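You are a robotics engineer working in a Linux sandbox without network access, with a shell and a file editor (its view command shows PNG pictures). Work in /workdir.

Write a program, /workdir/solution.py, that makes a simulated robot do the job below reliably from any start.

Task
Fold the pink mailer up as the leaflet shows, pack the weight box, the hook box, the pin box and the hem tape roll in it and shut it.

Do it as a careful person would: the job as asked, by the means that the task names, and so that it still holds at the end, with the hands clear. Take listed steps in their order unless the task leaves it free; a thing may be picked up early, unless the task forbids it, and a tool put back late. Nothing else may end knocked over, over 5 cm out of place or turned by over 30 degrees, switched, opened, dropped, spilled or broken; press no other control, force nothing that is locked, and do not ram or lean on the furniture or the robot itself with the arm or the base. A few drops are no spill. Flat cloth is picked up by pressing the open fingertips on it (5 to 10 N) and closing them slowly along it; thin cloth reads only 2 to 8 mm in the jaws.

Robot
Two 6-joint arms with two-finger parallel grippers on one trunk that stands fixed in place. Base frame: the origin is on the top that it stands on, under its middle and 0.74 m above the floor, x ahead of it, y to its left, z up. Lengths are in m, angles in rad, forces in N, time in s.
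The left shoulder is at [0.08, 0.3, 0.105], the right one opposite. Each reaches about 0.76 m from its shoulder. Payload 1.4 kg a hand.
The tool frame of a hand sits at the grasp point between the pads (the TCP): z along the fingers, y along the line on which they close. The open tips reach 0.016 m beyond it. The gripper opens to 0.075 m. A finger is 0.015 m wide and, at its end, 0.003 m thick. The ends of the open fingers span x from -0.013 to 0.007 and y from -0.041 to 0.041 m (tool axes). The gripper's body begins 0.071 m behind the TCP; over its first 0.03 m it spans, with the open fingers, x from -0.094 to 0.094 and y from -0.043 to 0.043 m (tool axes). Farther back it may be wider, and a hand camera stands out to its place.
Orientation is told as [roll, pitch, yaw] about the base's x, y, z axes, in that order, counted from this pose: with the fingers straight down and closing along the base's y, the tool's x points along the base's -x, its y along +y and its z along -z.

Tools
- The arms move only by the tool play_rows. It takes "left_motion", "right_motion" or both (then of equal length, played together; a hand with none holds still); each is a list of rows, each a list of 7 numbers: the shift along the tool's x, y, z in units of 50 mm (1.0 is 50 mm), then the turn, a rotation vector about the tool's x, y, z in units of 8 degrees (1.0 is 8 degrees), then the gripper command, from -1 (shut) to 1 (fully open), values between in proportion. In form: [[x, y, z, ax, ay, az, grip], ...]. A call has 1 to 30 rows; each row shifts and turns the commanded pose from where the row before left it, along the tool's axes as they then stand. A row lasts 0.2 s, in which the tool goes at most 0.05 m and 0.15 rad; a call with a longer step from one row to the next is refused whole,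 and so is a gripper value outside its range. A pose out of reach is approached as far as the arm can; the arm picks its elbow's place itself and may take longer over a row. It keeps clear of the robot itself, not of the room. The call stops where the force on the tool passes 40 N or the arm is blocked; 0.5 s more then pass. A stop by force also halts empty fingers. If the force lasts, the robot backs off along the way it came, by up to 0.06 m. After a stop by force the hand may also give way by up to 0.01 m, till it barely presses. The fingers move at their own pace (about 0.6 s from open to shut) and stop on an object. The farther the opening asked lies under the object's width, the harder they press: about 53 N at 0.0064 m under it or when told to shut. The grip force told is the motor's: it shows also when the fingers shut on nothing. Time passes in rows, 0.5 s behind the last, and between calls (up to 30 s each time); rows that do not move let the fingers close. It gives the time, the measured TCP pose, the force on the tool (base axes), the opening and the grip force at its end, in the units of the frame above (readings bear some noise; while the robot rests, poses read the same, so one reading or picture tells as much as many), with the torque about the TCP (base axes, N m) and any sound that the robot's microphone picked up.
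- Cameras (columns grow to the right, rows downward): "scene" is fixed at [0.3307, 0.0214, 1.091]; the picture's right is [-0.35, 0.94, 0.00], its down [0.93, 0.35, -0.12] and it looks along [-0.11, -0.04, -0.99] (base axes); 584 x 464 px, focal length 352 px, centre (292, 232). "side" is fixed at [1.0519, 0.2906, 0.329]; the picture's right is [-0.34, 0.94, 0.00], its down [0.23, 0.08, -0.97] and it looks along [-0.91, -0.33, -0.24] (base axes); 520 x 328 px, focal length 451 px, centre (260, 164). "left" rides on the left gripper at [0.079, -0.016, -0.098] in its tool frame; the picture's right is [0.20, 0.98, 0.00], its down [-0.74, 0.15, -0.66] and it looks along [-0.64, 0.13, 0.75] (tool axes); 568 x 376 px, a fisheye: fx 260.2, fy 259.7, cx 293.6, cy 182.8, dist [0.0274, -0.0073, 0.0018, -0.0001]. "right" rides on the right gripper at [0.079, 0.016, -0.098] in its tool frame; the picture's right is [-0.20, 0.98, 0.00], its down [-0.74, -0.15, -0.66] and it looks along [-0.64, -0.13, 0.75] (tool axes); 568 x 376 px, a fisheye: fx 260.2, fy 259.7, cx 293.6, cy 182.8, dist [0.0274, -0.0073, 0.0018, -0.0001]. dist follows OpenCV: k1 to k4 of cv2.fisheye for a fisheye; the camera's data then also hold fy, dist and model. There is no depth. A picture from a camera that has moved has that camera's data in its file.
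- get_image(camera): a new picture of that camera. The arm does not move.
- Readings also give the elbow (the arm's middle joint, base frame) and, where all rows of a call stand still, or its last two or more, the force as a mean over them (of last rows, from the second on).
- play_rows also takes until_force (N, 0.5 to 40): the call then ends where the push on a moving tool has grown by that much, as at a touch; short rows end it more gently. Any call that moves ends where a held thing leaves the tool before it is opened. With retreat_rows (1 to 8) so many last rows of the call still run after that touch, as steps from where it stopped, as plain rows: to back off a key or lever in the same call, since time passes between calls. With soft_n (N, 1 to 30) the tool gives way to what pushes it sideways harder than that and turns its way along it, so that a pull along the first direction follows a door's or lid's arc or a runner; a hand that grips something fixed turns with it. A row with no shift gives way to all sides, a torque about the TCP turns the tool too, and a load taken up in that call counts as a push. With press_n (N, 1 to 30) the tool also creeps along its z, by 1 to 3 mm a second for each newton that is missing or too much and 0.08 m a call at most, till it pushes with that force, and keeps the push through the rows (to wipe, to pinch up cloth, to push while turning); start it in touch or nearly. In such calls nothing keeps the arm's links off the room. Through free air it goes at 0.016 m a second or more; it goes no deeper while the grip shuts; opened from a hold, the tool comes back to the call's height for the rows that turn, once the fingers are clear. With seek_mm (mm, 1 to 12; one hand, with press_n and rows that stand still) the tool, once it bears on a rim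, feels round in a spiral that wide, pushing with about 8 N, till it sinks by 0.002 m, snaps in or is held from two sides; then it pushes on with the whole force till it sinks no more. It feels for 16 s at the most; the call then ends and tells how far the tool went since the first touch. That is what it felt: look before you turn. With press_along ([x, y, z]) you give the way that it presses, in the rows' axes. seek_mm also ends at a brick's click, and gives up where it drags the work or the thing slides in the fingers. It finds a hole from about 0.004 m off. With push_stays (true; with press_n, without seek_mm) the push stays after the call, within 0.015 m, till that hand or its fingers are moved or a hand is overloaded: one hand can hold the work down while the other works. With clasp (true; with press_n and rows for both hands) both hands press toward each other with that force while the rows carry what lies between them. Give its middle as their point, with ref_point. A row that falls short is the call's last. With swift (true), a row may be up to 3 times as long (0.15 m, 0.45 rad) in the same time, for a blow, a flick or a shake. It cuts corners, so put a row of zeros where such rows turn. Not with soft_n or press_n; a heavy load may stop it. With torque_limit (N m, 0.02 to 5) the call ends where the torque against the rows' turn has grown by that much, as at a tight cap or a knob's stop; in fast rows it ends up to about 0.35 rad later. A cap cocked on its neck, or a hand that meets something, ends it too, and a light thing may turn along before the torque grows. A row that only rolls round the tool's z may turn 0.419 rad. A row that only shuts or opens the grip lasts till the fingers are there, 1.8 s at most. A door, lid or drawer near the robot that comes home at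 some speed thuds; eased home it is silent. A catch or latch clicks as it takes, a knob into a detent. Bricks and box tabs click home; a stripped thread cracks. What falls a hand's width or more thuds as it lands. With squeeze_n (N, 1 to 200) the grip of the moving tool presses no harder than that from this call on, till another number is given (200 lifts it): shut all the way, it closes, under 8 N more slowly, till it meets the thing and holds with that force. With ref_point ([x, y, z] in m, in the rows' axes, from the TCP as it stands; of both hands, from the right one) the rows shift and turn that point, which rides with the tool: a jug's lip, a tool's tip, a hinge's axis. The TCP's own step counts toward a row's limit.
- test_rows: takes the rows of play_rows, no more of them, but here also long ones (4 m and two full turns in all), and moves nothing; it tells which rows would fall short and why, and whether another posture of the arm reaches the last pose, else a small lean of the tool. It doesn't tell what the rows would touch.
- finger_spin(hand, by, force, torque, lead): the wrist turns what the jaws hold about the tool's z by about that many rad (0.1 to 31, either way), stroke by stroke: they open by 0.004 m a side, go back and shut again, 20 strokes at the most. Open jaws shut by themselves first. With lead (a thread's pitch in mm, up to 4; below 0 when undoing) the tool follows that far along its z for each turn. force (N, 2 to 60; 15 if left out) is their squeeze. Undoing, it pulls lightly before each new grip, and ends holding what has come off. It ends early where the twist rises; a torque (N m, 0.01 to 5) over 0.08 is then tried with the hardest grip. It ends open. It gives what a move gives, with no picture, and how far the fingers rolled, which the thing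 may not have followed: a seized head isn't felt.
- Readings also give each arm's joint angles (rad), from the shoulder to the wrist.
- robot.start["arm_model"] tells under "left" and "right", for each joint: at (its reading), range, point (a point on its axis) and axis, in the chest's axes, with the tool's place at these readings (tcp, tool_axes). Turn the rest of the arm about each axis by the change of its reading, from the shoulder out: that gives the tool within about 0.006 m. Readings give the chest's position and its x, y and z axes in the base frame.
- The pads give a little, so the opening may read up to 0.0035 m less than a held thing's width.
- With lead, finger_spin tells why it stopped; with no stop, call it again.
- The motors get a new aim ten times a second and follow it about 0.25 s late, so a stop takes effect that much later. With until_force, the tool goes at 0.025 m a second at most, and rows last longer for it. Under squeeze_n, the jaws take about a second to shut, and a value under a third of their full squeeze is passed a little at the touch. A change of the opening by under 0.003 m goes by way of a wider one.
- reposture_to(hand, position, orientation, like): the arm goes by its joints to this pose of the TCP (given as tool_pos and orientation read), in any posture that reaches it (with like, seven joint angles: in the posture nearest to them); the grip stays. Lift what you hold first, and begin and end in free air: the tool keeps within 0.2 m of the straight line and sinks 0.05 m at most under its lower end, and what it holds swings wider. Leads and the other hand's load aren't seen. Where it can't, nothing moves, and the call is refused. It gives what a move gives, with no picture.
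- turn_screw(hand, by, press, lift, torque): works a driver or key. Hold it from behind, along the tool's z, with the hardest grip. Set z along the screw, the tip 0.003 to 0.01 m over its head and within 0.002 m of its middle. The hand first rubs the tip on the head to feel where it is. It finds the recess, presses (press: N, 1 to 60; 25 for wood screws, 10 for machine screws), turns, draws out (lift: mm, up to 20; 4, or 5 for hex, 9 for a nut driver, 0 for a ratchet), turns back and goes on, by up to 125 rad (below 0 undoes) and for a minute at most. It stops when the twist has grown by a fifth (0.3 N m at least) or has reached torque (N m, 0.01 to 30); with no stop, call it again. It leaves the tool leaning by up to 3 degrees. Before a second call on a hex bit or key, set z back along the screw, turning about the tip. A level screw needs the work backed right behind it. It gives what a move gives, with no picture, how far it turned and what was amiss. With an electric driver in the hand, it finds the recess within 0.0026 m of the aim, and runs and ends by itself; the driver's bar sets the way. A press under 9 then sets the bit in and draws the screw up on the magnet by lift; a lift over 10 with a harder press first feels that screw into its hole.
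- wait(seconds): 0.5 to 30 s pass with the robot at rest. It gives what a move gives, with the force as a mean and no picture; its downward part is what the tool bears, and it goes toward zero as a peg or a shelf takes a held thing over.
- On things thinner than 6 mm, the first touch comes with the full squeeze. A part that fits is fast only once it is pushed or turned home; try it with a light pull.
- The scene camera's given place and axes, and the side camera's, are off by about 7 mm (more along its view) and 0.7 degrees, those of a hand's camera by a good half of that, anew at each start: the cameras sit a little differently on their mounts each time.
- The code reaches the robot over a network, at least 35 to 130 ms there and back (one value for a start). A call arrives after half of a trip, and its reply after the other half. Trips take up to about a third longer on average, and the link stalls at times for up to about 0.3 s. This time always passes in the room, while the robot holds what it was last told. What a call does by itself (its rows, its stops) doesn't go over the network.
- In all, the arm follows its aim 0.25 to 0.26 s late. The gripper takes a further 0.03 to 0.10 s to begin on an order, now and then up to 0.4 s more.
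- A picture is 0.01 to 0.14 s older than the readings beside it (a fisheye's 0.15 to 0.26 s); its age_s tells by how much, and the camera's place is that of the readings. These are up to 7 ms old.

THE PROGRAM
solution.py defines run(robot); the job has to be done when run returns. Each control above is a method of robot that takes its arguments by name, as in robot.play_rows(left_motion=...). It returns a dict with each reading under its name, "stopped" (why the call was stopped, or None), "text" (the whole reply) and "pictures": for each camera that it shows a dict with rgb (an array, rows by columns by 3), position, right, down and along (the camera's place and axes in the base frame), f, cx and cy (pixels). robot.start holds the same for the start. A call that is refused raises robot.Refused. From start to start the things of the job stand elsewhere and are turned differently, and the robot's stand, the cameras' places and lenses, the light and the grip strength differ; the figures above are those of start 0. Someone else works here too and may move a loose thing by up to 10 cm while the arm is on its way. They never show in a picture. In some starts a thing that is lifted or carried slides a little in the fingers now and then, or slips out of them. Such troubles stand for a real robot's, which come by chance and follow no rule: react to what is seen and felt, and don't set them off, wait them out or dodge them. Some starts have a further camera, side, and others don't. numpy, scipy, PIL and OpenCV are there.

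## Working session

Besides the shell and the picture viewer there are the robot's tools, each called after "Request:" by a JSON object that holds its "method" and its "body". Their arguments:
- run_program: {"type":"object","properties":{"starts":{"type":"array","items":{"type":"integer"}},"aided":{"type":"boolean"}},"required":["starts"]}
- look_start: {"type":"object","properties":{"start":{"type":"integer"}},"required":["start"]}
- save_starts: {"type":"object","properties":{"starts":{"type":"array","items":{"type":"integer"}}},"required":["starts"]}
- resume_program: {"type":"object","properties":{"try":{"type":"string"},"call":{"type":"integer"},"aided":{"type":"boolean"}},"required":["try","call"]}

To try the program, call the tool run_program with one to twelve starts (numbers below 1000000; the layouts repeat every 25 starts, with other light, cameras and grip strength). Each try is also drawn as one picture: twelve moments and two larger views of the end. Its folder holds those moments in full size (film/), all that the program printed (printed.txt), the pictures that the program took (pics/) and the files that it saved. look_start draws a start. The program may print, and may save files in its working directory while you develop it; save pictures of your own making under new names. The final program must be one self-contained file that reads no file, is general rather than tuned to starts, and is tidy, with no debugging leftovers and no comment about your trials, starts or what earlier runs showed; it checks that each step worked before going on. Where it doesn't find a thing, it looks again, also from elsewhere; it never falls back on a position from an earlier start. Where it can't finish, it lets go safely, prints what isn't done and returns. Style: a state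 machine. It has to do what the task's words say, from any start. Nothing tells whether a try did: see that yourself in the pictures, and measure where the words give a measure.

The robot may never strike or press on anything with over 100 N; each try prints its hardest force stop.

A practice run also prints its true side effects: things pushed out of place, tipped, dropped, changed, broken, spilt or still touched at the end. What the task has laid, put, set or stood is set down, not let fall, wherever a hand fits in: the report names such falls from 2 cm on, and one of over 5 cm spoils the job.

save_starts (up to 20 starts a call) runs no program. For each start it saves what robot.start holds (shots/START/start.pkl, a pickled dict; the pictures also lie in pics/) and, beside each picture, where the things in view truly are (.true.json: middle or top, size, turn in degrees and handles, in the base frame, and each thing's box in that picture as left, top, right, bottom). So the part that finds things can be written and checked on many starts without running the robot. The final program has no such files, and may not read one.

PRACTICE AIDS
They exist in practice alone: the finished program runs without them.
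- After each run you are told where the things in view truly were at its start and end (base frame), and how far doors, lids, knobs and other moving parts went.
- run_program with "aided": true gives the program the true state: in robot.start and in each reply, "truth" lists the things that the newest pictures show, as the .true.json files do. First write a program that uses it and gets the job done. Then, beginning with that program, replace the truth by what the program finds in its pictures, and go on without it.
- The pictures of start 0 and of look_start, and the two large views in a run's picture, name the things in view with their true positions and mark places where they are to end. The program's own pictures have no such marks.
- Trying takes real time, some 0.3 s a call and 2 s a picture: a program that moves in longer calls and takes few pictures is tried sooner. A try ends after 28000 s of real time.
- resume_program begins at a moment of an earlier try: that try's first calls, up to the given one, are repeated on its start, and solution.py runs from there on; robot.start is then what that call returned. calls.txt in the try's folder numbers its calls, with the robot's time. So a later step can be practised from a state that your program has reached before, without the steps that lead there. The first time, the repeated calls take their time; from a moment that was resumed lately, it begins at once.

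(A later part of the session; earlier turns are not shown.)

```bash
cd /workdir; ls; wc -l src/*
```

```text
__pycache__
dev
pics
runs
shots
solution.py
src
start0
    102 src/a_geometry.py
     10 src/ang.py
    148 src/b_arm.py
    135 src/c_mailer.py
   1552 src/calib.pkl
   3849 src/calib2.pkl
    158 src/camposes.pkl
    259 src/d_motion.py
    353 src/d_sight.py
    144 src/d_things.py
     65 src/dev_job.py
     67 src/dev_rig.py
    133 src/e_plan.py
    299 src/f_job.py
     49 src/fake.py
      4 src/fk.sh
    687 src/g_job.py
      9 src/lg.py
     18 src/lib.py
     10 src/mk.sh
      3 src/o.sh
      0 src/out.txt
     14 src/pv.py
     13 src/t.py
      7 src/t1.py
     13 src/t10.py
     27 src/t2.py
      8 src/t3.py
     30 src/t4.py
     35 src/t5.py
     31 src/t6.py
     11 src/t7.py
     13 src/t8.py
     13 src/t9.py
     27 src/te.py
     15 src/tl.py
     70 src/v0.py
      9 src/v1.py
     29 src/v2.py
     36 src/v3.py
      4 src/v4.py
     27 src/v5.py
     22 src/x1.py
     17 src/x2.py
     20 src/x3.py
      2 src/x4.py
      2 src/x5.py
      4 src/x6.py
      4 src/x7.py
   8557 total
```

```bash
cd /workdir/src; cat a_geometry.py b_arm.py c_mailer.py
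```

```text
"""Fold the pink mailer, pack the four sewing notions into it and shut it.

Lengths are in millimetres and converted only where the robot is called.
"""
import cv2
import numpy as np
from scipy.spatial.transform import Rotation

SIDES = ('left', 'right')
OTHER = {'left': 'right', 'right': 'left'}
EX, EY, EZ = np.eye(3)
DOWN = np.diag([-1.0, 1.0, -1.0])


class Trouble(Exception):
    """A step could not be carried out."""


class Slipped(Trouble):
    """What a hand held has left it."""


# ---------------------------------------------------------------- geometry

def vec(*values):
    return np.array(values, float)


def unit(v):
    v = np.asarray(v, float)
    return v / np.linalg.norm(v)


def sind(degrees):
    return np.sin(np.radians(degrees))


def cosd(degrees):
    return np.cos(np.radians(degrees))


def wrap(degrees):
    return (degrees + 180) % 360 - 180


def turn(rotation_vector):
    return cv2.Rodrigues(np.asarray(rotation_vector, float))[0]


def turn_vector(matrix):
    return Rotation.from_matrix(matrix).as_rotvec()


def about(axis, degrees):
    return turn(np.asarray(axis, float) * np.radians(degrees))


def about_axis(index, radians):
    """Rotations about the x, y or z axis for an array of angles."""
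    radians = np.asarray(radians, float)
    i, j = (index + 1) % 3, (index + 2) % 3
    out = np.zeros(radians.shape + (3, 3))
    out[..., index, index] = 1
    out[..., i, i] = out[..., j, j] = np.cos(radians)
    out[..., j, i] = np.sin(radians)
    out[..., i, j] = -np.sin(radians)
    return out


def lean(heading, tilt, camera):
    """Tool axes with the fingers tilted from straight down toward a heading.

    Before the tilt, the hand's camera stands out toward the heading `camera`.
    """
    return about([sind(heading), -cosd(heading), 0], tilt) @ about(EZ, camera + 180) @ DOWN


class Frame:
    """A rigid placement: axes R and origin p."""

    def __init__(self, R=np.eye(3), p=(0, 0, 0)):
        self.R, self.p = np.array(R, float), np.array(p, float)

    @staticmethod
    def flat(x, y, yaw):
        return Frame(about(EZ, yaw), (x, y, 0))

    @property
    def yaw(self):
        return np.degrees(np.arctan2(self.R[1, 0], self.R[0, 0]))

    def __call__(self, points):
        return np.asarray(points, float) @ self.R.T + self.p

    def __matmul__(self, other):
        return Frame(self.R @ other.R, self(other.p))

    def inverse(self):
        return Frame(self.R.T, -self.R.T @ self.p)

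    def local(self, points):
        return (np.asarray(points, float) - self.p) @ self.R


# ---------------------------------------------------------------- the arms
# Joints: heading, shoulder, elbow, wrist pitch, wrist yaw, roll.

BASE = {'left': vec(60, 300, 0), 'right': vec(60, -300, 0)}
MIRROR = {'left': -1, 'right': 1}
SHOULDER = vec(20, 0, 105)
UPPER_ARM = 264.0
FOREARM = vec(-60, 0, 245)
WRIST = 74.0
HAND = vec(44, 0, 166)
LOW = vec(-2.1, -1.53, 0.04, -1.535, -1.535, -2.059)
HIGH = vec(2.1, 2.05, 3.05, 1.535, 1.535, 2.059)
STIFFNESS = vec(80, 80, 80, 10, 10, 10) * 1000
DRAG = np.radians([0.22, 0.5, 0.5, 0.4, 0.38, 0.4])
FULL_GAP = 75.0
TIP = vec(-1, 0, 16)
POST_RADIUS = 32.0
ARMS_APART = 14.0
FEET = [(Frame(p=base), vec(-42, -99, 0), vec(42, 99, 57)) for base in BASE.values()]


def link_frames(side, joints):
    """Axes and origins of turret, upper arm, forearm, wrist and tool."""
    q = np.atleast_2d(joints)
    turret = about_axis(2, q[:, 0])
    upper, fore, wrist = (turret @ about_axis(1, q[:, 1:k].sum(1)) for k in (2, 3, 4))
    tool = wrist @ about_axis(0, q[:, 4]) @ about_axis(2, q[:, 5])
    shoulder = BASE[side] + turret @ SHOULDER
    elbow = shoulder + upper[:, :, 2] * UPPER_ARM
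    pitch = elbow + fore @ FOREARM
    tcp = pitch + wrist[:, :, 2] * WRIST + tool @ HAND
    return [(turret, shoulder), (upper, shoulder), (fore, elbow), (wrist, pitch), (tool, tcp)]


def tool_frame(side, joints):
    R, p = link_frames(side, joints)[-1]
    return Frame(R[0], p[0])


def joint_axes(side, joints):
    """For each posture, the direction of each joint's axis and a point on it, and the fingertips' place."""
    _, (upper, shoulder), (_, elbow), (wrist, pitch), (tool, tcp) = link_frames(side, joints)
    centre, level = pitch + wrist[:, :, 2] * WRIST, upper[:, :, 1]
    return (np.stack([0 * level + EZ, level, level, level, wrist[:, :, 0], tool[:, :, 2]], 1),
            np.stack([0 * level + BASE[side], shoulder, elbow, pitch, centre, centre], 1), tcp + tool @ TIP)


def tip_motion(side, joints):
    """For each posture, how the fingertips move with each joint (6 by 3)."""
    axes, places, tips = joint_axes(side, joints)
    return np.cross(axes, tips[:, None] - places)


def straining(side, joints, push):
    """The joints to ask for so that the soft arm, held at these, pushes with a force."""
    return joints + np.reshape(tip_motion(side, joints) @ push / STIFFNESS, np.shape(joints))


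def wrist_reach(joints):
    """How far out from the arm's foot the wrist's centre is."""
    q = np.cumsum(np.atleast_2d(joints)[:, 1:4], 1)
    return (SHOULDER[0] + UPPER_ARM * np.sin(q[:, 0]) + FOREARM[2] * np.sin(q[:, 1]) + FOREARM[0] * np.cos(q[:, 1])
            + WRIST * np.sin(q[:, 2]))


def solve_joints(side, R, p):
    """Joints for tool poses, and how far (rad) each posture is inside the limits."""
    R, p = np.reshape(R, (-1, 3, 3)), np.reshape(p, (-1, 3))
    centre = p - R @ HAND - BASE[side]
    heading = np.arctan2(centre[:, 1], centre[:, 0])
    local = about_axis(2, -heading) @ R
    pitch = np.arctan2(local[:, 0, 2], local[:, 2, 2])
    pitch = (pitch + 1) % (2 * np.pi) - 1
    yaw = -np.arcsin(np.clip(local[:, 1, 2], -1, 1))
    rest = about_axis(0, -yaw) @ about_axis(1, -pitch) @ local
    roll = np.arctan2(rest[:, 1, 0], rest[:, 0, 0])
    out = np.hypot(centre[:, 0], centre[:, 1]) - WRIST * np.sin(pitch) - SHOULDER[0]
    up = centre[:, 2] - WRIST * np.cos(pitch) - SHOULDER[2]
    fore = np.linalg.norm(FOREARM)
    cosine = (out ** 2 + up ** 2 - UPPER_ARM ** 2 - fore ** 2) / (2 * UPPER_ARM * fore)
    bend = np.arccos(np.clip(cosine, -1, 1))
    shoulder = np.arctan2(out, up) - np.arctan2(fore * np.sin(bend), UPPER_ARM + fore * np.cos(bend))
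    elbow = bend + np.arctan2(-FOREARM[0], FOREARM[2])
    q = np.column_stack([heading, shoulder, elbow, pitch - shoulder - elbow, yaw, roll])
    room = np.minimum(q - LOW, HIGH - q).min(1)
    return q, np.min([room, 2 * (0.97 - cosine), (np.hypot(centre[:, 0], centre[:, 1]) - 70) / 200], 0)


def finger_balls():
    balls = []
    for z, thick, back in ((13, 4, -8), (7, 5, -12), (0, 6, -19), (-8, 7, -27), (-17, 10, -36),
                           (-28, 14, -47), (-41, 19, -60), (-56, 26, -82)):
        r = thick / 2
        count = int(np.ceil((7 - back - thick) / max(1.3 * thick, 9))) + 1
        balls += [(x, r, z, r) for x in np.linspace(back + r, 7 - r, count)]
    return np.array(balls + [(-86, 9, -65, 9), (-86, 20, -65, 9), (-1, 20, -65, 8)], float)


FINGER = finger_balls()
PALM = np.array([(x, y, -83, 14) for x in (-81, -56, -31, -7) for y in (-30, 0, 30)]
                + [(-44, 0, -115, 31), (-44, 0, -148, 32), (-82, 0, -108, 17)], float)
CAMERA = np.array([(x, 0.12 * x + 5, -118, 8) for x in (-2, 14, 30, 46, 62)] + [(86, 17, -110, 19)], float)
LINKS = [np.array(balls, float) for balls in (
    [(-20, 0, -80, 40), (-15, 0, -40, 40), (0, 18, 0, 38), (0, -18, 0, 38)],
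    [(0, 0, z, 36) for z in (45, 90, 135, 180, 222)] + [(0, 16, 264, 38), (0, -16, 264, 38)],
    [(-40, 0, 25, 40)] + [(-60, 0, z, 33) for z in (60, 105, 150, 195)] + [(-60, 12, 245, 35), (-60, -12, 245, 35)],
    [(-20, 0, 35, 34), (-45, 0, 74, 35), (-5, 0, 70, 33)])]
FINGER_COUNT = 2 * len(FINGER)
HAND_COUNT = FINGER_COUNT + len(PALM) + len(CAMERA)
RADII = np.concatenate([part[:, 3] for part in [FINGER, FINGER, PALM, CAMERA] + LINKS])
MARGINS = np.concatenate([0.17 * (TIP[2] - FINGER[:, 2])] * 2 + [np.full(len(RADII) - FINGER_COUNT, 15.0)])
MOVING = np.r_[0:HAND_COUNT, HAND_COUNT + len(LINKS[0]):len(RADII)]
BEHIND_HAND = MOVING[HAND_COUNT:]
OUTER = np.flatnonzero(np.r_[np.tile(np.isin(FINGER[:, 2], (13, -17, -41, -56)), 2), np.ones(len(RADII) - FINGER_COUNT)])


def hand_balls(side, gaps):
    """Centres, in the tool's frame, of the balls that stand for a hand, for each finger gap."""
    finger = FINGER[:, :3] + np.reshape(gaps, (-1, 1, 1)) / 2 * EY
    fixed = np.vstack([PALM[:, :3], CAMERA[:, :3] * [1, MIRROR[side], 1]])
    return np.concatenate([finger, finger * [1, -1, 1], np.broadcast_to(fixed, (len(finger),) + fixed.shape)], 1)


def arm_balls(side, joints, gaps):
    """Centres of the balls that stand for an arm, for each posture."""
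    frames = link_frames(side, joints)
    parts = [hand_balls(side, gaps)] + [link[:, :3] for link in LINKS]
    return np.concatenate([part @ R.transpose(0, 2, 1) + p[:, None]
                           for part, (R, p) in zip(parts, frames[-1:] + frames[:-1])], 1)


def ball_gaps(a, a_radii, b, b_radii):
    """The least gap between two sets of balls, for each posture."""
    square = (a ** 2).sum(-1)[..., :, None] + (b ** 2).sum(-1)[..., None, :] - 2 * a @ np.swapaxes(b, -1, -2)
    return (np.sqrt(np.maximum(square, 0)) - a_radii[:, None] - b_radii).min((-1, -2))


def robot_gaps(balls, other_balls=None):
    """The least gap to the camera post, the arm's own turret and the other arm's postures."""
    balls, radii = balls[:, OUTER], RADII[OUTER]
    post = (np.hypot(balls[..., 0], balls[..., 1]) - radii - POST_RADIUS).min(-1)
    hand, turret = OUTER < HAND_COUNT, (OUTER >= HAND_COUNT) & (OUTER < HAND_COUNT + len(LINKS[0]) + len(LINKS[1]))
    gaps = np.minimum(post, ball_gaps(balls[:, hand], radii[hand], balls[:, turret], radii[turret]))
    for other in () if other_balls is None else other_balls:
        gaps = np.minimum(gaps, ball_gaps(balls, radii, other[OUTER], radii) - ARMS_APART)
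    return gaps


# ---------------------------------------------------------------- the mailer
# Its frame: the origin under the floor's middle, x along the front wall, y toward the lid.

CARD = 3.0
WALL_HEIGHT = 68.0
HALF_LENGTH, HALF_WIDTH = 98.0, 64.0
EAR_HINGE, WING_HINGE = 95.0, 87.0
TOP_HINGE, INNER_HINGE, FLAP_END = 163.5, 170.5, 233.0
LID_HINGE, TUCK_HINGE = 129.3, 254.0
END = {'left': -1, 'right': 1}


class Panel:
    """A piece of card: its outline on the flat blank and the crease that carries it."""

    def __init__(self, outline, parent=None, hinge=(0, 0), outward=(1, 0)):
        self.outline = np.column_stack([np.array(outline, float), np.full(len(outline), CARD / 2)])
        self.rim = np.vstack([np.linspace(a, b, int(np.linalg.norm(b - a) / 30) + 1, endpoint=False)
                              for a, b in zip(self.outline, np.roll(self.outline, -1, 0))])
        self.parent = parent
        self.hinge = vec(*hinge, CARD / 2)
        self.outward = vec(*outward, 0)
        self.axis = np.cross(self.outward, EZ)
        self.low, self.high = self.outline.min(0) - EZ * CARD / 2, self.outline.max(0) + EZ * CARD / 2


def rectangle(x0, x1, y0, y1):
    return [(x0, y0), (x1, y0), (x1, y1), (x0, y1)]


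def symmetric(half):
    return half + [(-x, y) for x, y in reversed(half)]


def cut_blank():
    panels = {
        'floor': Panel(rectangle(-HALF_LENGTH, HALF_LENGTH, -HALF_WIDTH, HALF_WIDTH)),
        'front wall': Panel(symmetric([(EAR_HINGE, -HALF_WIDTH), (EAR_HINGE, -128.5), (10.5, -128.5), (8.5, -122),
                                       (3.5, -118.5)]), 'floor', (0, -HALF_WIDTH), (0, -1)),
        'back wall': Panel(rectangle(-EAR_HINGE, EAR_HINGE, HALF_WIDTH, LID_HINGE),
                           'floor', (0, HALF_WIDTH), (0, 1)),
        'lid': Panel(rectangle(-WING_HINGE, WING_HINGE, LID_HINGE, TUCK_HINGE),
                     'back wall', (0, LID_HINGE), (0, 1)),
        'tuck flap': Panel(symmetric([(80, TUCK_HINGE), (80, 288), (77, 300), (69, 309), (57, 312)]),
                           'lid', (0, TUCK_HINGE), (0, 1)),
    }
    ear = [(EAR_HINGE, 67.5), (152, 67.5), (152, 111), (128, 126), (EAR_HINGE, 127)]
    wing = [(WING_HINGE, 131), (97, 135), (107, 142), (118, 154), (137, 186), (137, 228), (WING_HINGE, 247)]
    for side, s in END.items():
        def add(name, outline, parent, hinge):
            panels[f'{side} {name}'] = Panel([(s * x, y) for x, y in outline], parent, (s * hinge, 0), (s, 0))
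        add('front ear', [(x, -y) for x, y in ear], 'front wall', EAR_HINGE)
        add('back ear', ear, 'back wall', EAR_HINGE)
        add('outer wall', rectangle(HALF_LENGTH, TOP_HINGE, -66, 66), 'floor', HALF_LENGTH)
        add('wall top', rectangle(TOP_HINGE, INNER_HINGE, -62, 62), f'{side} outer wall', TOP_HINGE)
        add('inner wall', rectangle(INNER_HINGE, FLAP_END, -61.5, 61.5), f'{side} wall top', INNER_HINGE)
        add('lid wing', wing, 'lid', WING_HINGE)
    return panels


PANELS = cut_blank()
CREASES = list(PANELS)[1:]


def spring_back(peak):
    """The angle at which a crease comes to rest after a fold as far as `peak`."""
    return 0.55 * max(0.0, peak - 12)


def crease_torque(name, angle):
    """What it takes (N mm) to fold a crease this far for the first time."""
    panel = PANELS[name]
    pinched = 50 * max(0, angle - 134) if name in ('front wall', 'back wall') else 0
    return 1.3 * np.ptp(panel.outline @ panel.axis) * np.radians(angle - spring_back(angle)) + pinched


class Mailer:
    """Where the mailer lies and how far (degrees) each crease is folded."""

    def __init__(self, frame, angles=None):
        self.frame = frame
        self.angles = {**dict.fromkeys(CREASES, 0.0), **(angles or {})}

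    @staticmethod
    def of(values):
        return Mailer(Frame.flat(*values[:3]), dict(zip(CREASES, values[3:])))

    @property
    def values(self):
        return np.r_[self.frame.p[:2], self.frame.yaw, [self.angles[name] for name in CREASES]]

    def folded(self, angles):
        return Mailer(self.frame, {**self.angles, **angles})

    def panel_frames(self):
        """For each panel, the placement that takes its flat outline to where it is."""
        frames = {'floor': self.frame}
        for name in CREASES:
            panel = PANELS[name]
            R = about(panel.axis, self.angles[name])
            frames[name] = frames[panel.parent] @ Frame(R, panel.hinge - R @ panel.hinge)
        return frames

    def moved(self, frame):
        return Mailer(frame, self.angles)

    def balance(self):
        """The card's centre of mass."""
        frames = self.panel_frames()
        return np.average([frames[name]((panel.low + panel.high) / 2) for name, panel in PANELS.items()], 0,
                          [np.prod(panel.high - panel.low) for panel in PANELS.values()])

    def rim_points(self):
        return np.vstack([frame(PANELS[name].rim) for name, frame in self.panel_frames().items()])

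    def blocks(self, without=()):
        return [(frame, PANELS[name].low, PANELS[name].high)
                for name, frame in self.panel_frames().items() if name not in without]

    def halo(self, names, margin):
        frames = self.panel_frames()
        return [(frames[name], PANELS[name].low - margin, PANELS[name].high + margin) for name in names]


def block_gaps(balls, radii, blocks):
    """The least gap between balls and blocks (placement, low corner, high corner); below zero where they overlap."""
    points = np.ascontiguousarray(balls.reshape(-1, 3).T, np.float32)
    gaps = np.full(points.shape[1], np.inf, np.float32)
    for frame, low, high in blocks:
        middle, half = (high + low) / 2 + frame.p @ frame.R, (high - low) / 2
        beyond = np.abs(np.float32(frame.R.T) @ points - np.float32(middle)[:, None]) - np.float32(half)[:, None]
        gaps = np.minimum(gaps, np.sqrt((np.maximum(beyond, 0) ** 2).sum(0)) + np.minimum(beyond.max(0), 0))
    return (gaps.reshape(balls.shape[:-1]) - radii).min(-1)
```

```bash
cd /workdir/src; cat d_motion.py e_plan.py
```

```text
# ---------------------------------------------------------------- moving

ROW_TURN = 0.115
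FAST, STEADY, SLOW = 38.0, 10.0, 4.0


class Aim:
    """A tool pose to pass through, with the finger gap, the pace (mm a row) and the fingertips' push (N)."""

    def __init__(self, pose, gap, step=STEADY, push=(0, 0, 0)):
        self.pose, self.gap, self.step, self.push = pose, gap, step, np.array(push, float)

    def moved(self, change):
        return Aim(change @ self.pose, self.gap, self.step, change.R @ self.push)


def between(start, end, share):
    """The tool pose a share of the way from one to another, the fingertips going straight."""
    R = start.R @ turn(turn_vector(start.R.T @ end.R) * share)
    return Frame(R, start(TIP) * (1 - share) + end(TIP) * share - R @ TIP)


def row_count(start, end, step, swing=ROW_TURN):
    distance = max(np.linalg.norm(end.p - start.p), np.linalg.norm(end(TIP) - start(TIP)))
    return max(1, int(np.ceil(max(distance / step, np.linalg.norm(turn_vector(start.R.T @ end.R)) / swing))))


def rows_needed(last, aim):
    return max(row_count(last.pose, aim.pose, aim.step), int(np.linalg.norm(aim.push - last.push) / 3))


def blend(last, aim, count):
    return [Aim(between(last.pose, aim.pose, share), last.gap + (aim.gap - last.gap) * share, aim.step,
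                last.push + (aim.push - last.push) * share) for share in np.arange(1, count + 1) / count]


def joint_line(a, b, step=0.07):
    return np.linspace(a, b, int(np.abs(b - a).max() / step) + 2)


def joint_length(chain):
    return np.abs(np.diff(chain, axis=0)).max(1).sum()


def joints_of(side, pose):
    return solve_joints(side, pose.R, pose.p)[0][0]


class Rig:
    """The two arms. Poses are true ones: the joints' bias, drag and give are made up for."""

    def __init__(self, robot):
        self.robot = robot
        self.reply = robot.start
        self.bias = {side: np.zeros(6) for side in SIDES}
        self.foot = {side: Frame() for side in SIDES}
        self.slack = {side: np.zeros(6) for side in SIDES}
        self.clicks = 0
        self.sent, self.told = {}, {}
        for side in SIDES:
            self.take_over(side, min(FULL_GAP, self.gap(side)))
        self.random = np.random.default_rng(0)

    def take_over(self, side, gap):
        self.sent[side] = self.read(side)
        self.told[side] = Aim(self.pose(side), gap)

    def correct(self, side, bias, shift):
        """Take an arm's joints and foot to be off by so much; the arm stays where it is."""
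        told = self.told[side]
        joints = joints_of(side, self.foot[side].inverse() @ told.pose) + bias - self.bias[side]
        self.bias[side], self.foot[side] = bias, Frame(p=shift)
        self.told[side] = Aim(self.foot[side] @ tool_frame(side, joints), told.gap, told.step, told.push)

    def read(self, side):
        R = Rotation.from_euler('xyz', self.reply[f'{side}_orientation']).as_matrix() @ DOWN
        return Frame(R, 1000 * np.array(self.reply[f'{side}_tool_pos']))

    def gap(self, side):
        return 1000 * self.reply[f'{side}_finger_gap']

    def joints(self, side):
        return joints_of(side, self.read(side)) + self.bias[side]

    def pose(self, side):
        return self.foot[side] @ tool_frame(side, self.joints(side))

    def balls(self, side):
        """The arm where it is and where it has been sent."""
        return arm_balls(side, [self.joints(side), joints_of(side, self.sent[side])], [self.gap(side)] * 2)

    def call(self, name, **arguments):
        try:
            reply = getattr(self.robot, name)(**arguments)
        except self.robot.Refused as refusal:
            raise Trouble(f'{name} was refused: {refusal}')
        self.clicks += str(reply.get('heard')).count('click')
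        return reply

    def rest(self, seconds=0.5):
        self.reply = self.call('wait', seconds=seconds)

    def rows(self, side, way):
        """One aim for each row of a way."""
        return [row for last, aim in zip([self.told[side]] + way, way) for row in blend(last, aim, rows_needed(last, aim))]

    def paired_rows(self, aims):
        """Rows that bring both hands to their aims at the same time."""
        count = max(rows_needed(self.told[side], aim) for side, aim in aims.items())
        return {side: blend(self.told[side], aim, count) for side, aim in aims.items()}

    def command(self, side, aim):
        """The pose to ask for so that the soft, dragging joints come to rest at the aim."""
        q, last = (joints_of(side, self.foot[side].inverse() @ pose) for pose in (aim.pose, self.told[side].pose))
        self.slack[side] = np.clip(self.slack[side] + 3 * (q - last) / DRAG, -1, 1)
        self.told[side] = aim
        return tool_frame(side, np.clip(straining(side, q, aim.push) - self.bias[side] + DRAG * self.slack[side], LOW, HIGH))

    def play(self, rows, loose=False, **options):
        """Play rows of aims for one hand or both; the shorter list waits at its end.

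        With `loose`, card that slides out from between the fingers is no reason to give up.
        """
        motions = {side: [] for side in rows}
        for k in range(max(map(len, rows.values()))):
            aims = {side: some[min(k, len(some) - 1)] for side, some in rows.items()}
            goals = {side: self.command(side, aim) for side, aim in aims.items()}
            for left in range(max(row_count(self.sent[side], goals[side], 48, 0.147) for side in rows), 0, -1):
                for side, aim in aims.items():
                    pose, self.sent[side] = self.sent[side], between(self.sent[side], goals[side], 1 / left)
                    spin = np.degrees(turn_vector(pose.R.T @ self.sent[side].R))
                    grip = np.clip(2 * aim.gap / FULL_GAP - 1, -1, 1)
                    motions[side].append([float(v) for v in (*pose.local(self.sent[side].p) / 50, *spin / 8, grip)])
        for first in range(0, max(map(len, motions.values())), 30):
            part = {f'{side}_motion': motion[first:first + 30] for side, motion in motions.items()}
            self.reply = self.call('play_rows', **part, **options)
            why = self.reply['stopped'] or next((key for key in self.reply if 'out of reach' in key), None)
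            if why:
                for side in SIDES if self.reply['stopped'] else rows:
                    self.take_over(side, self.told[side].gap)
                if loose and 'left the tool' in why:
                    return self.play(self.paired_rows({side: some[-1] for side, some in rows.items()}), loose, **options)
                raise (Slipped if 'left the tool' in why else Trouble)(f'the arm was held up: {why}')

    def move(self, side, way, **options):
        self.play({side: self.rows(side, way)}, **options)

    def load(self, side):
        """The push (N) that would explain how far the fingertips are from where they were sent."""
        q = self.joints(side)
        torque = (joints_of(side, self.sent[side]) + self.bias[side] - q) * STIFFNESS
        noise = DRAG * STIFFNESS
        motion = tip_motion(side, q)[0]
        return np.linalg.lstsq(motion / noise[:, None], torque / noise, rcond=None)[0]

    def lag(self, side):
        """How far the fingertips are short of their aim."""
        return self.told[side].pose(TIP) - self.pose(side)(TIP)

    def push_for(self, side, shift):
        """The push (N) that bends the arm so that the fingertips shift that far."""
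        motion = tip_motion(side, self.joints(side))[0]
        return np.linalg.solve(motion.T @ (motion / STIFFNESS[:, None]), shift)

    def follow(self, stages, resting=None, most=6.0):
        """Pass through stages of aims, pushing up to `most` newtons harder where the fingertips lag.

        The `resting` hand bears on something firm, so its height is left alone.
        """
        extra = dict.fromkeys(SIDES, np.zeros(3))
        for aims in stages:
            for attempt in range(3):
                self.play(self.paired_rows({side: Aim(aim.pose, aim.gap, aim.step, aim.push + extra[side])
                                            for side, aim in aims.items()}), True)
                lags = {side: self.lag(side) * [1, 1, side != resting] for side in aims}
                self.watch(lags, extra)
                for side, lag in lags.items():
                    push = extra[side] + 0.7 * self.push_for(side, lag)
                    extra[side] = push * min(1, most / (np.linalg.norm(push) + 1e-9))
                if max(map(np.linalg.norm, lags.values())) < 4.5:
                    break

    def clearance(self, side, joints, gap, blocks, other):
        """Gaps to the table and the things on it, and to the robot, for each posture."""
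        balls = arm_balls(side, joints, gap)
        things = block_gaps(balls[:, MOVING], RADII[MOVING], blocks)
        return things, robot_gaps(balls, other)

    def route(self, side, start, goal, gap, blocks, margin):
        """Postures that lead through free air from one posture to another, by a narrower way if need be."""
        other = self.balls(OTHER[side])
        ends = self.clearance(side, np.array([start, goal]), gap, blocks, other)

        def advance(a, b):
            """The last posture on the straight way that is reached freely."""
            q = joint_line(a, b)
            away = [np.abs(q - end).max(1) * 40 for end in (start, goal)]
            free = wrist_reach(q) > min(85, wrist_reach([start, goal]).min() - 1)
            for gaps, at_ends, wanted in zip(self.clearance(side, q, gap, blocks, other), ends, (margin, 25.0)):
                free &= gaps >= np.minimum(wanted, np.minimum(at_ends[0] + away[0], at_ends[1] + away[1]) - 2)
            return b if free.all() else q[max(0, free.argmin() - 1)]

        def shifted(q, shifts):
            pose = tool_frame(side, q)
            moved, room = solve_joints(side, [pose.R] * len(shifts), pose.p + np.array(shifts))
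            return list(np.clip(moved, LOW + 0.03, HIGH - 0.03)[room > -0.3])

        def shortened(chain):
            if len(chain) < 3:
                return chain
            k = next((k for k in range(len(chain) - 1, 1, -1) if advance(chain[0], chain[k]) is chain[k]), 1)
            return chain[:1] + shortened(chain[k:])

        if advance(start, goal) is goal:
            return [start, goal]
        trees = []
        for end in (start, goal):
            back = -tool_frame(side, end).R[:, 2]
            ways = [way * reach for reach in (40, 90, 150) for way in (EZ, back, unit(EZ + back))]
            trees.append([[end]] + [[end, q] for q in shifted(end, ways) if advance(end, q) is q])
        joined = sorted(((a, b) for a in trees[0] for b in trees[1]), key=lambda pair: joint_length(pair[0] + pair[1][::-1]))
        for a, b in joined[1:40]:
            if advance(a[-1], b[-1]) is b[-1]:
                return a + b[::-1]
        for attempt in range(400):
            via = start + (goal - start) * self.random.uniform(size=6) + self.random.normal(size=6) * 0.4
            via = np.clip(via - vec(0, 0.25, 0.2, 0, 0, 0), np.maximum(LOW + 0.1, vec(-3, -0.5, 0.9, -3, -3, -3)), HIGH - 0.1)
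            chains = {}
            for k in (attempt % 2, 1 - attempt % 2):
                nearest = min(trees[k], key=lambda chain: np.abs(chain[-1] - via).sum())
                aim, via = via, advance(nearest[-1], via)
                chains[k] = nearest + [via]
                if np.abs(via - nearest[-1]).max() > 0.03:
                    trees[k].append(chains[k])
            if via is aim:
                return shortened(chains[0] + chains[1][-2::-1])
        if margin > 8:
            return self.route(side, start, goal, gap, blocks, margin / 2)
        raise Trouble(f'no free way for the {side} arm')

    def travel_rows(self, side, goal, gap, blocks, margin=18.0):
        last = self.told[side].pose
        (start, end), room = solve_joints(side, [last.R, goal.R], [last.p, goal.p])
        if room[1] < 0:
            raise Trouble(f'a pose is out of the {side} arm\'s reach')
        chain = self.route(side, np.clip(start, LOW + 0.01, HIGH - 0.01), end, gap, blocks, margin)
        way = []
        for a, b in zip(chain, chain[1:]):
            fine = [tool_frame(side, q) for q in joint_line(a, b, 0.015)]
            for here, ahead in zip(fine, fine[1:] + [None]):
                if ahead is None or row_count(last, ahead, FAST) > 1:
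                    way.append(Aim(here, gap, FAST))
                    last = here
        return self.rows(side, way)

    def travel(self, side, goal, gap, blocks, margin=18.0):
        self.play({side: self.travel_rows(side, goal, gap, blocks, margin)})


# ---------------------------------------------------------------- choosing postures

ANY_AXES = np.array([lean(heading, tilt, camera)
                     for tilt, count in ((0, 1), (12, 6), (24, 12), (36, 16), (48, 20), (60, 24))
                     for heading in np.arange(count) * 360 / count for camera in range(0, 360, 24)])


def shortfall(values, wanted, scale):
    return (np.maximum(0, wanted - values) / scale) ** 2


def cramped(gaps, wanted):
    return shortfall(gaps, wanted, 5) + shortfall(gaps, 15, 0.7)


def at_tip(R, point):
    """The tool pose that has the middle between the fingertips at a point."""
    return Frame(R, point - R @ TIP)


def reachable(side, R, tip):
    """The pose with the fingertips at a point, leaning as far as the joints' limits make it."""
    for _ in range(12):
        pose = tool_frame(side, np.clip(joints_of(side, at_tip(R, tip)), LOW + 0.05, HIGH - 0.05))
        R = pose.R
    return pose


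def backed(side, pose, distance):
    """The pose drawn back along the fingers, or more steeply upward where the robot is in the way."""
    poses = [reachable(side, pose.R, pose(TIP) + unit(EZ * steep - pose.R[:, 2]) * distance) for steep in (0, 1, 8)]
    gaps = robot_gaps(arm_balls(side, [joints_of(side, pose) for pose in poses], FULL_GAP / 2))
    return poses[np.minimum(gaps, 25).argmax()]


def cheapest_chain(states, costs, weights):
    """One state from each stage, so that the states' costs and the steps between them are least."""
    total, back, last = None, [], None
    for stage, cost in zip(states, costs):
        keep = np.argsort(cost)[:min(450, np.isfinite(cost).sum())]
        if not len(keep):
            raise Trouble('a place is out of reach')
        here = stage[keep] * weights
        if last is None:
            total, came = cost[keep], None
        else:
            strides = ((last[:, None] - here) ** 2).sum(-1)
            steps = total[:, None] + strides + strides ** 2 / 5
            total, came = steps.min(0) + cost[keep], steps.argmin(0)
        back.append((keep, came))
        last = here
    index, chain = total.argmin(), []
    for keep, came in reversed(back):
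        chain.append(keep[index])
        index = index if came is None else came[index]
    return chain[::-1], total.min()


class Stage:
    """Hand poses, in the mailer's frame, any of which would do at one moment of a stroke."""

    def __init__(self, side, axes, tips, blocks, gap=0.0, push=(0, 0, 0), bias=0.0, most=220):
        self.side, self.blocks, self.gap, self.push = side, blocks, gap, np.array(push, float)
        places = tips - axes @ TIP
        balls = hand_balls(side, gap) @ axes.transpose(0, 2, 1) + places[:, None]
        cost = bias + shortfall(block_gaps(balls, (RADII + MARGINS)[:HAND_COUNT], blocks), 0, 2)
        self.axes, self.places, self.cost, self.most = axes, places, cost, most

    def pose(self, index):
        return Frame(self.axes[index], self.places[index])

    def rate(self, frame, room_blocks, others=None):
        """Joints for each pose with the mailer at a place, and how cramped each posture is."""
        side = self.side
        q, room = solve_joints(side, frame.R @ self.axes, frame(self.places))
        rough = np.where(room > 0.07, self.cost + shortfall(room, 0.3, 0.12), np.inf)
        keep = np.argsort(rough)[:min(self.most, (rough < rough.min() + 60).sum())]
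        cost = np.full(len(q), np.inf)
        if len(keep):
            balls = arm_balls(side, q[keep], self.gap)
            gaps = np.minimum(block_gaps(balls[:, MOVING], (RADII + MARGINS)[MOVING], room_blocks),
                              block_gaps(frame.local(balls[:, BEHIND_HAND]), (RADII + MARGINS)[BEHIND_HAND], self.blocks))
            cost[keep] = rough[keep] + shortfall(gaps, 0, 2.5) + cramped(robot_gaps(balls, others), 35)
            if np.linalg.norm(self.push) > 2.5:
                asked = arm_balls(side, straining(side, q[keep], frame.R @ self.push), self.gap)
                gaps = np.minimum(robot_gaps(asked, others), block_gaps(asked[:, MOVING], RADII[MOVING], FEET))
                cost[keep] += cramped(gaps, 32)
        return q, cost


def pointing(side, point, blocks, push=(0, 0, 0)):
    """The shut fingertips at a point, any way round that spares the wrist."""
    strain = (np.linalg.norm(np.cross(ANY_AXES @ HAND, push), axis=1) / 900) ** 2
    return Stage(side, ANY_AXES, point, blocks, 0.0, push, strain)


def pressing(side, point, blocks, push):
    """The shut fingertips bearing down on a point."""
    axes = ANY_AXES[ANY_AXES[:, 2, 2] < -cosd(30)]
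    return Stage(side, axes, point + EZ * 3, blocks, 0.0, push, (np.linalg.norm(np.cross(axes @ HAND, EZ), axis=1) / 70) ** 2)


class Stroke:
    """The least cramped way through some stages, with the mailer at a place; `alike` takes the same choice in each."""

    def __init__(self, stages, frame, room_blocks, others=None, alike=False):
        self.side = stages[0].side
        states, costs = zip(*(stage.rate(frame, room_blocks, others) for stage in stages))
        if alike:
            self.chain, self.cost = [sum(costs).argmin()] * len(stages), sum(costs).min()
            if self.cost == np.inf:
                raise Trouble('a place is out of reach')
        else:
            self.chain, self.cost = cheapest_chain(states, costs, vec(3, 3, 3, 3, 3, 2.2))
        self.aims = [Aim(frame @ stage.pose(k), stage.gap, STEADY, frame.R @ stage.push) for stage, k in zip(stages, self.chain)]
        self.joints = np.array([q[k] for q, k in zip(states, self.chain)])
        self.note = ' '.join(str(round(c[k])) for c, k in zip(costs, self.chain)) + ' ' + ' | '.join(d for d,_ in __import__('itertools').groupby(describe(a.pose.R) for a in self.aims))

    def balls(self, part=slice(None)):
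        """The arm at each stage, and where it is sent in order to push."""
        postures = []
        for q, aim in list(zip(self.joints, self.aims))[part]:
            postures.append(arm_balls(self.side, q, aim.gap))
            if np.linalg.norm(aim.push) > 2.5:
                postures.append(arm_balls(self.side, straining(self.side, q, aim.push), aim.gap))
        return np.vstack(postures)


def describe(R):
    z = R[:, 2]
    return '%d>%d c%d' % (round(np.degrees(np.arccos(-z[2]))), np.degrees(np.arctan2(z[1], z[0])), np.degrees(np.arctan2(R[1, 0], R[0, 0])))
```

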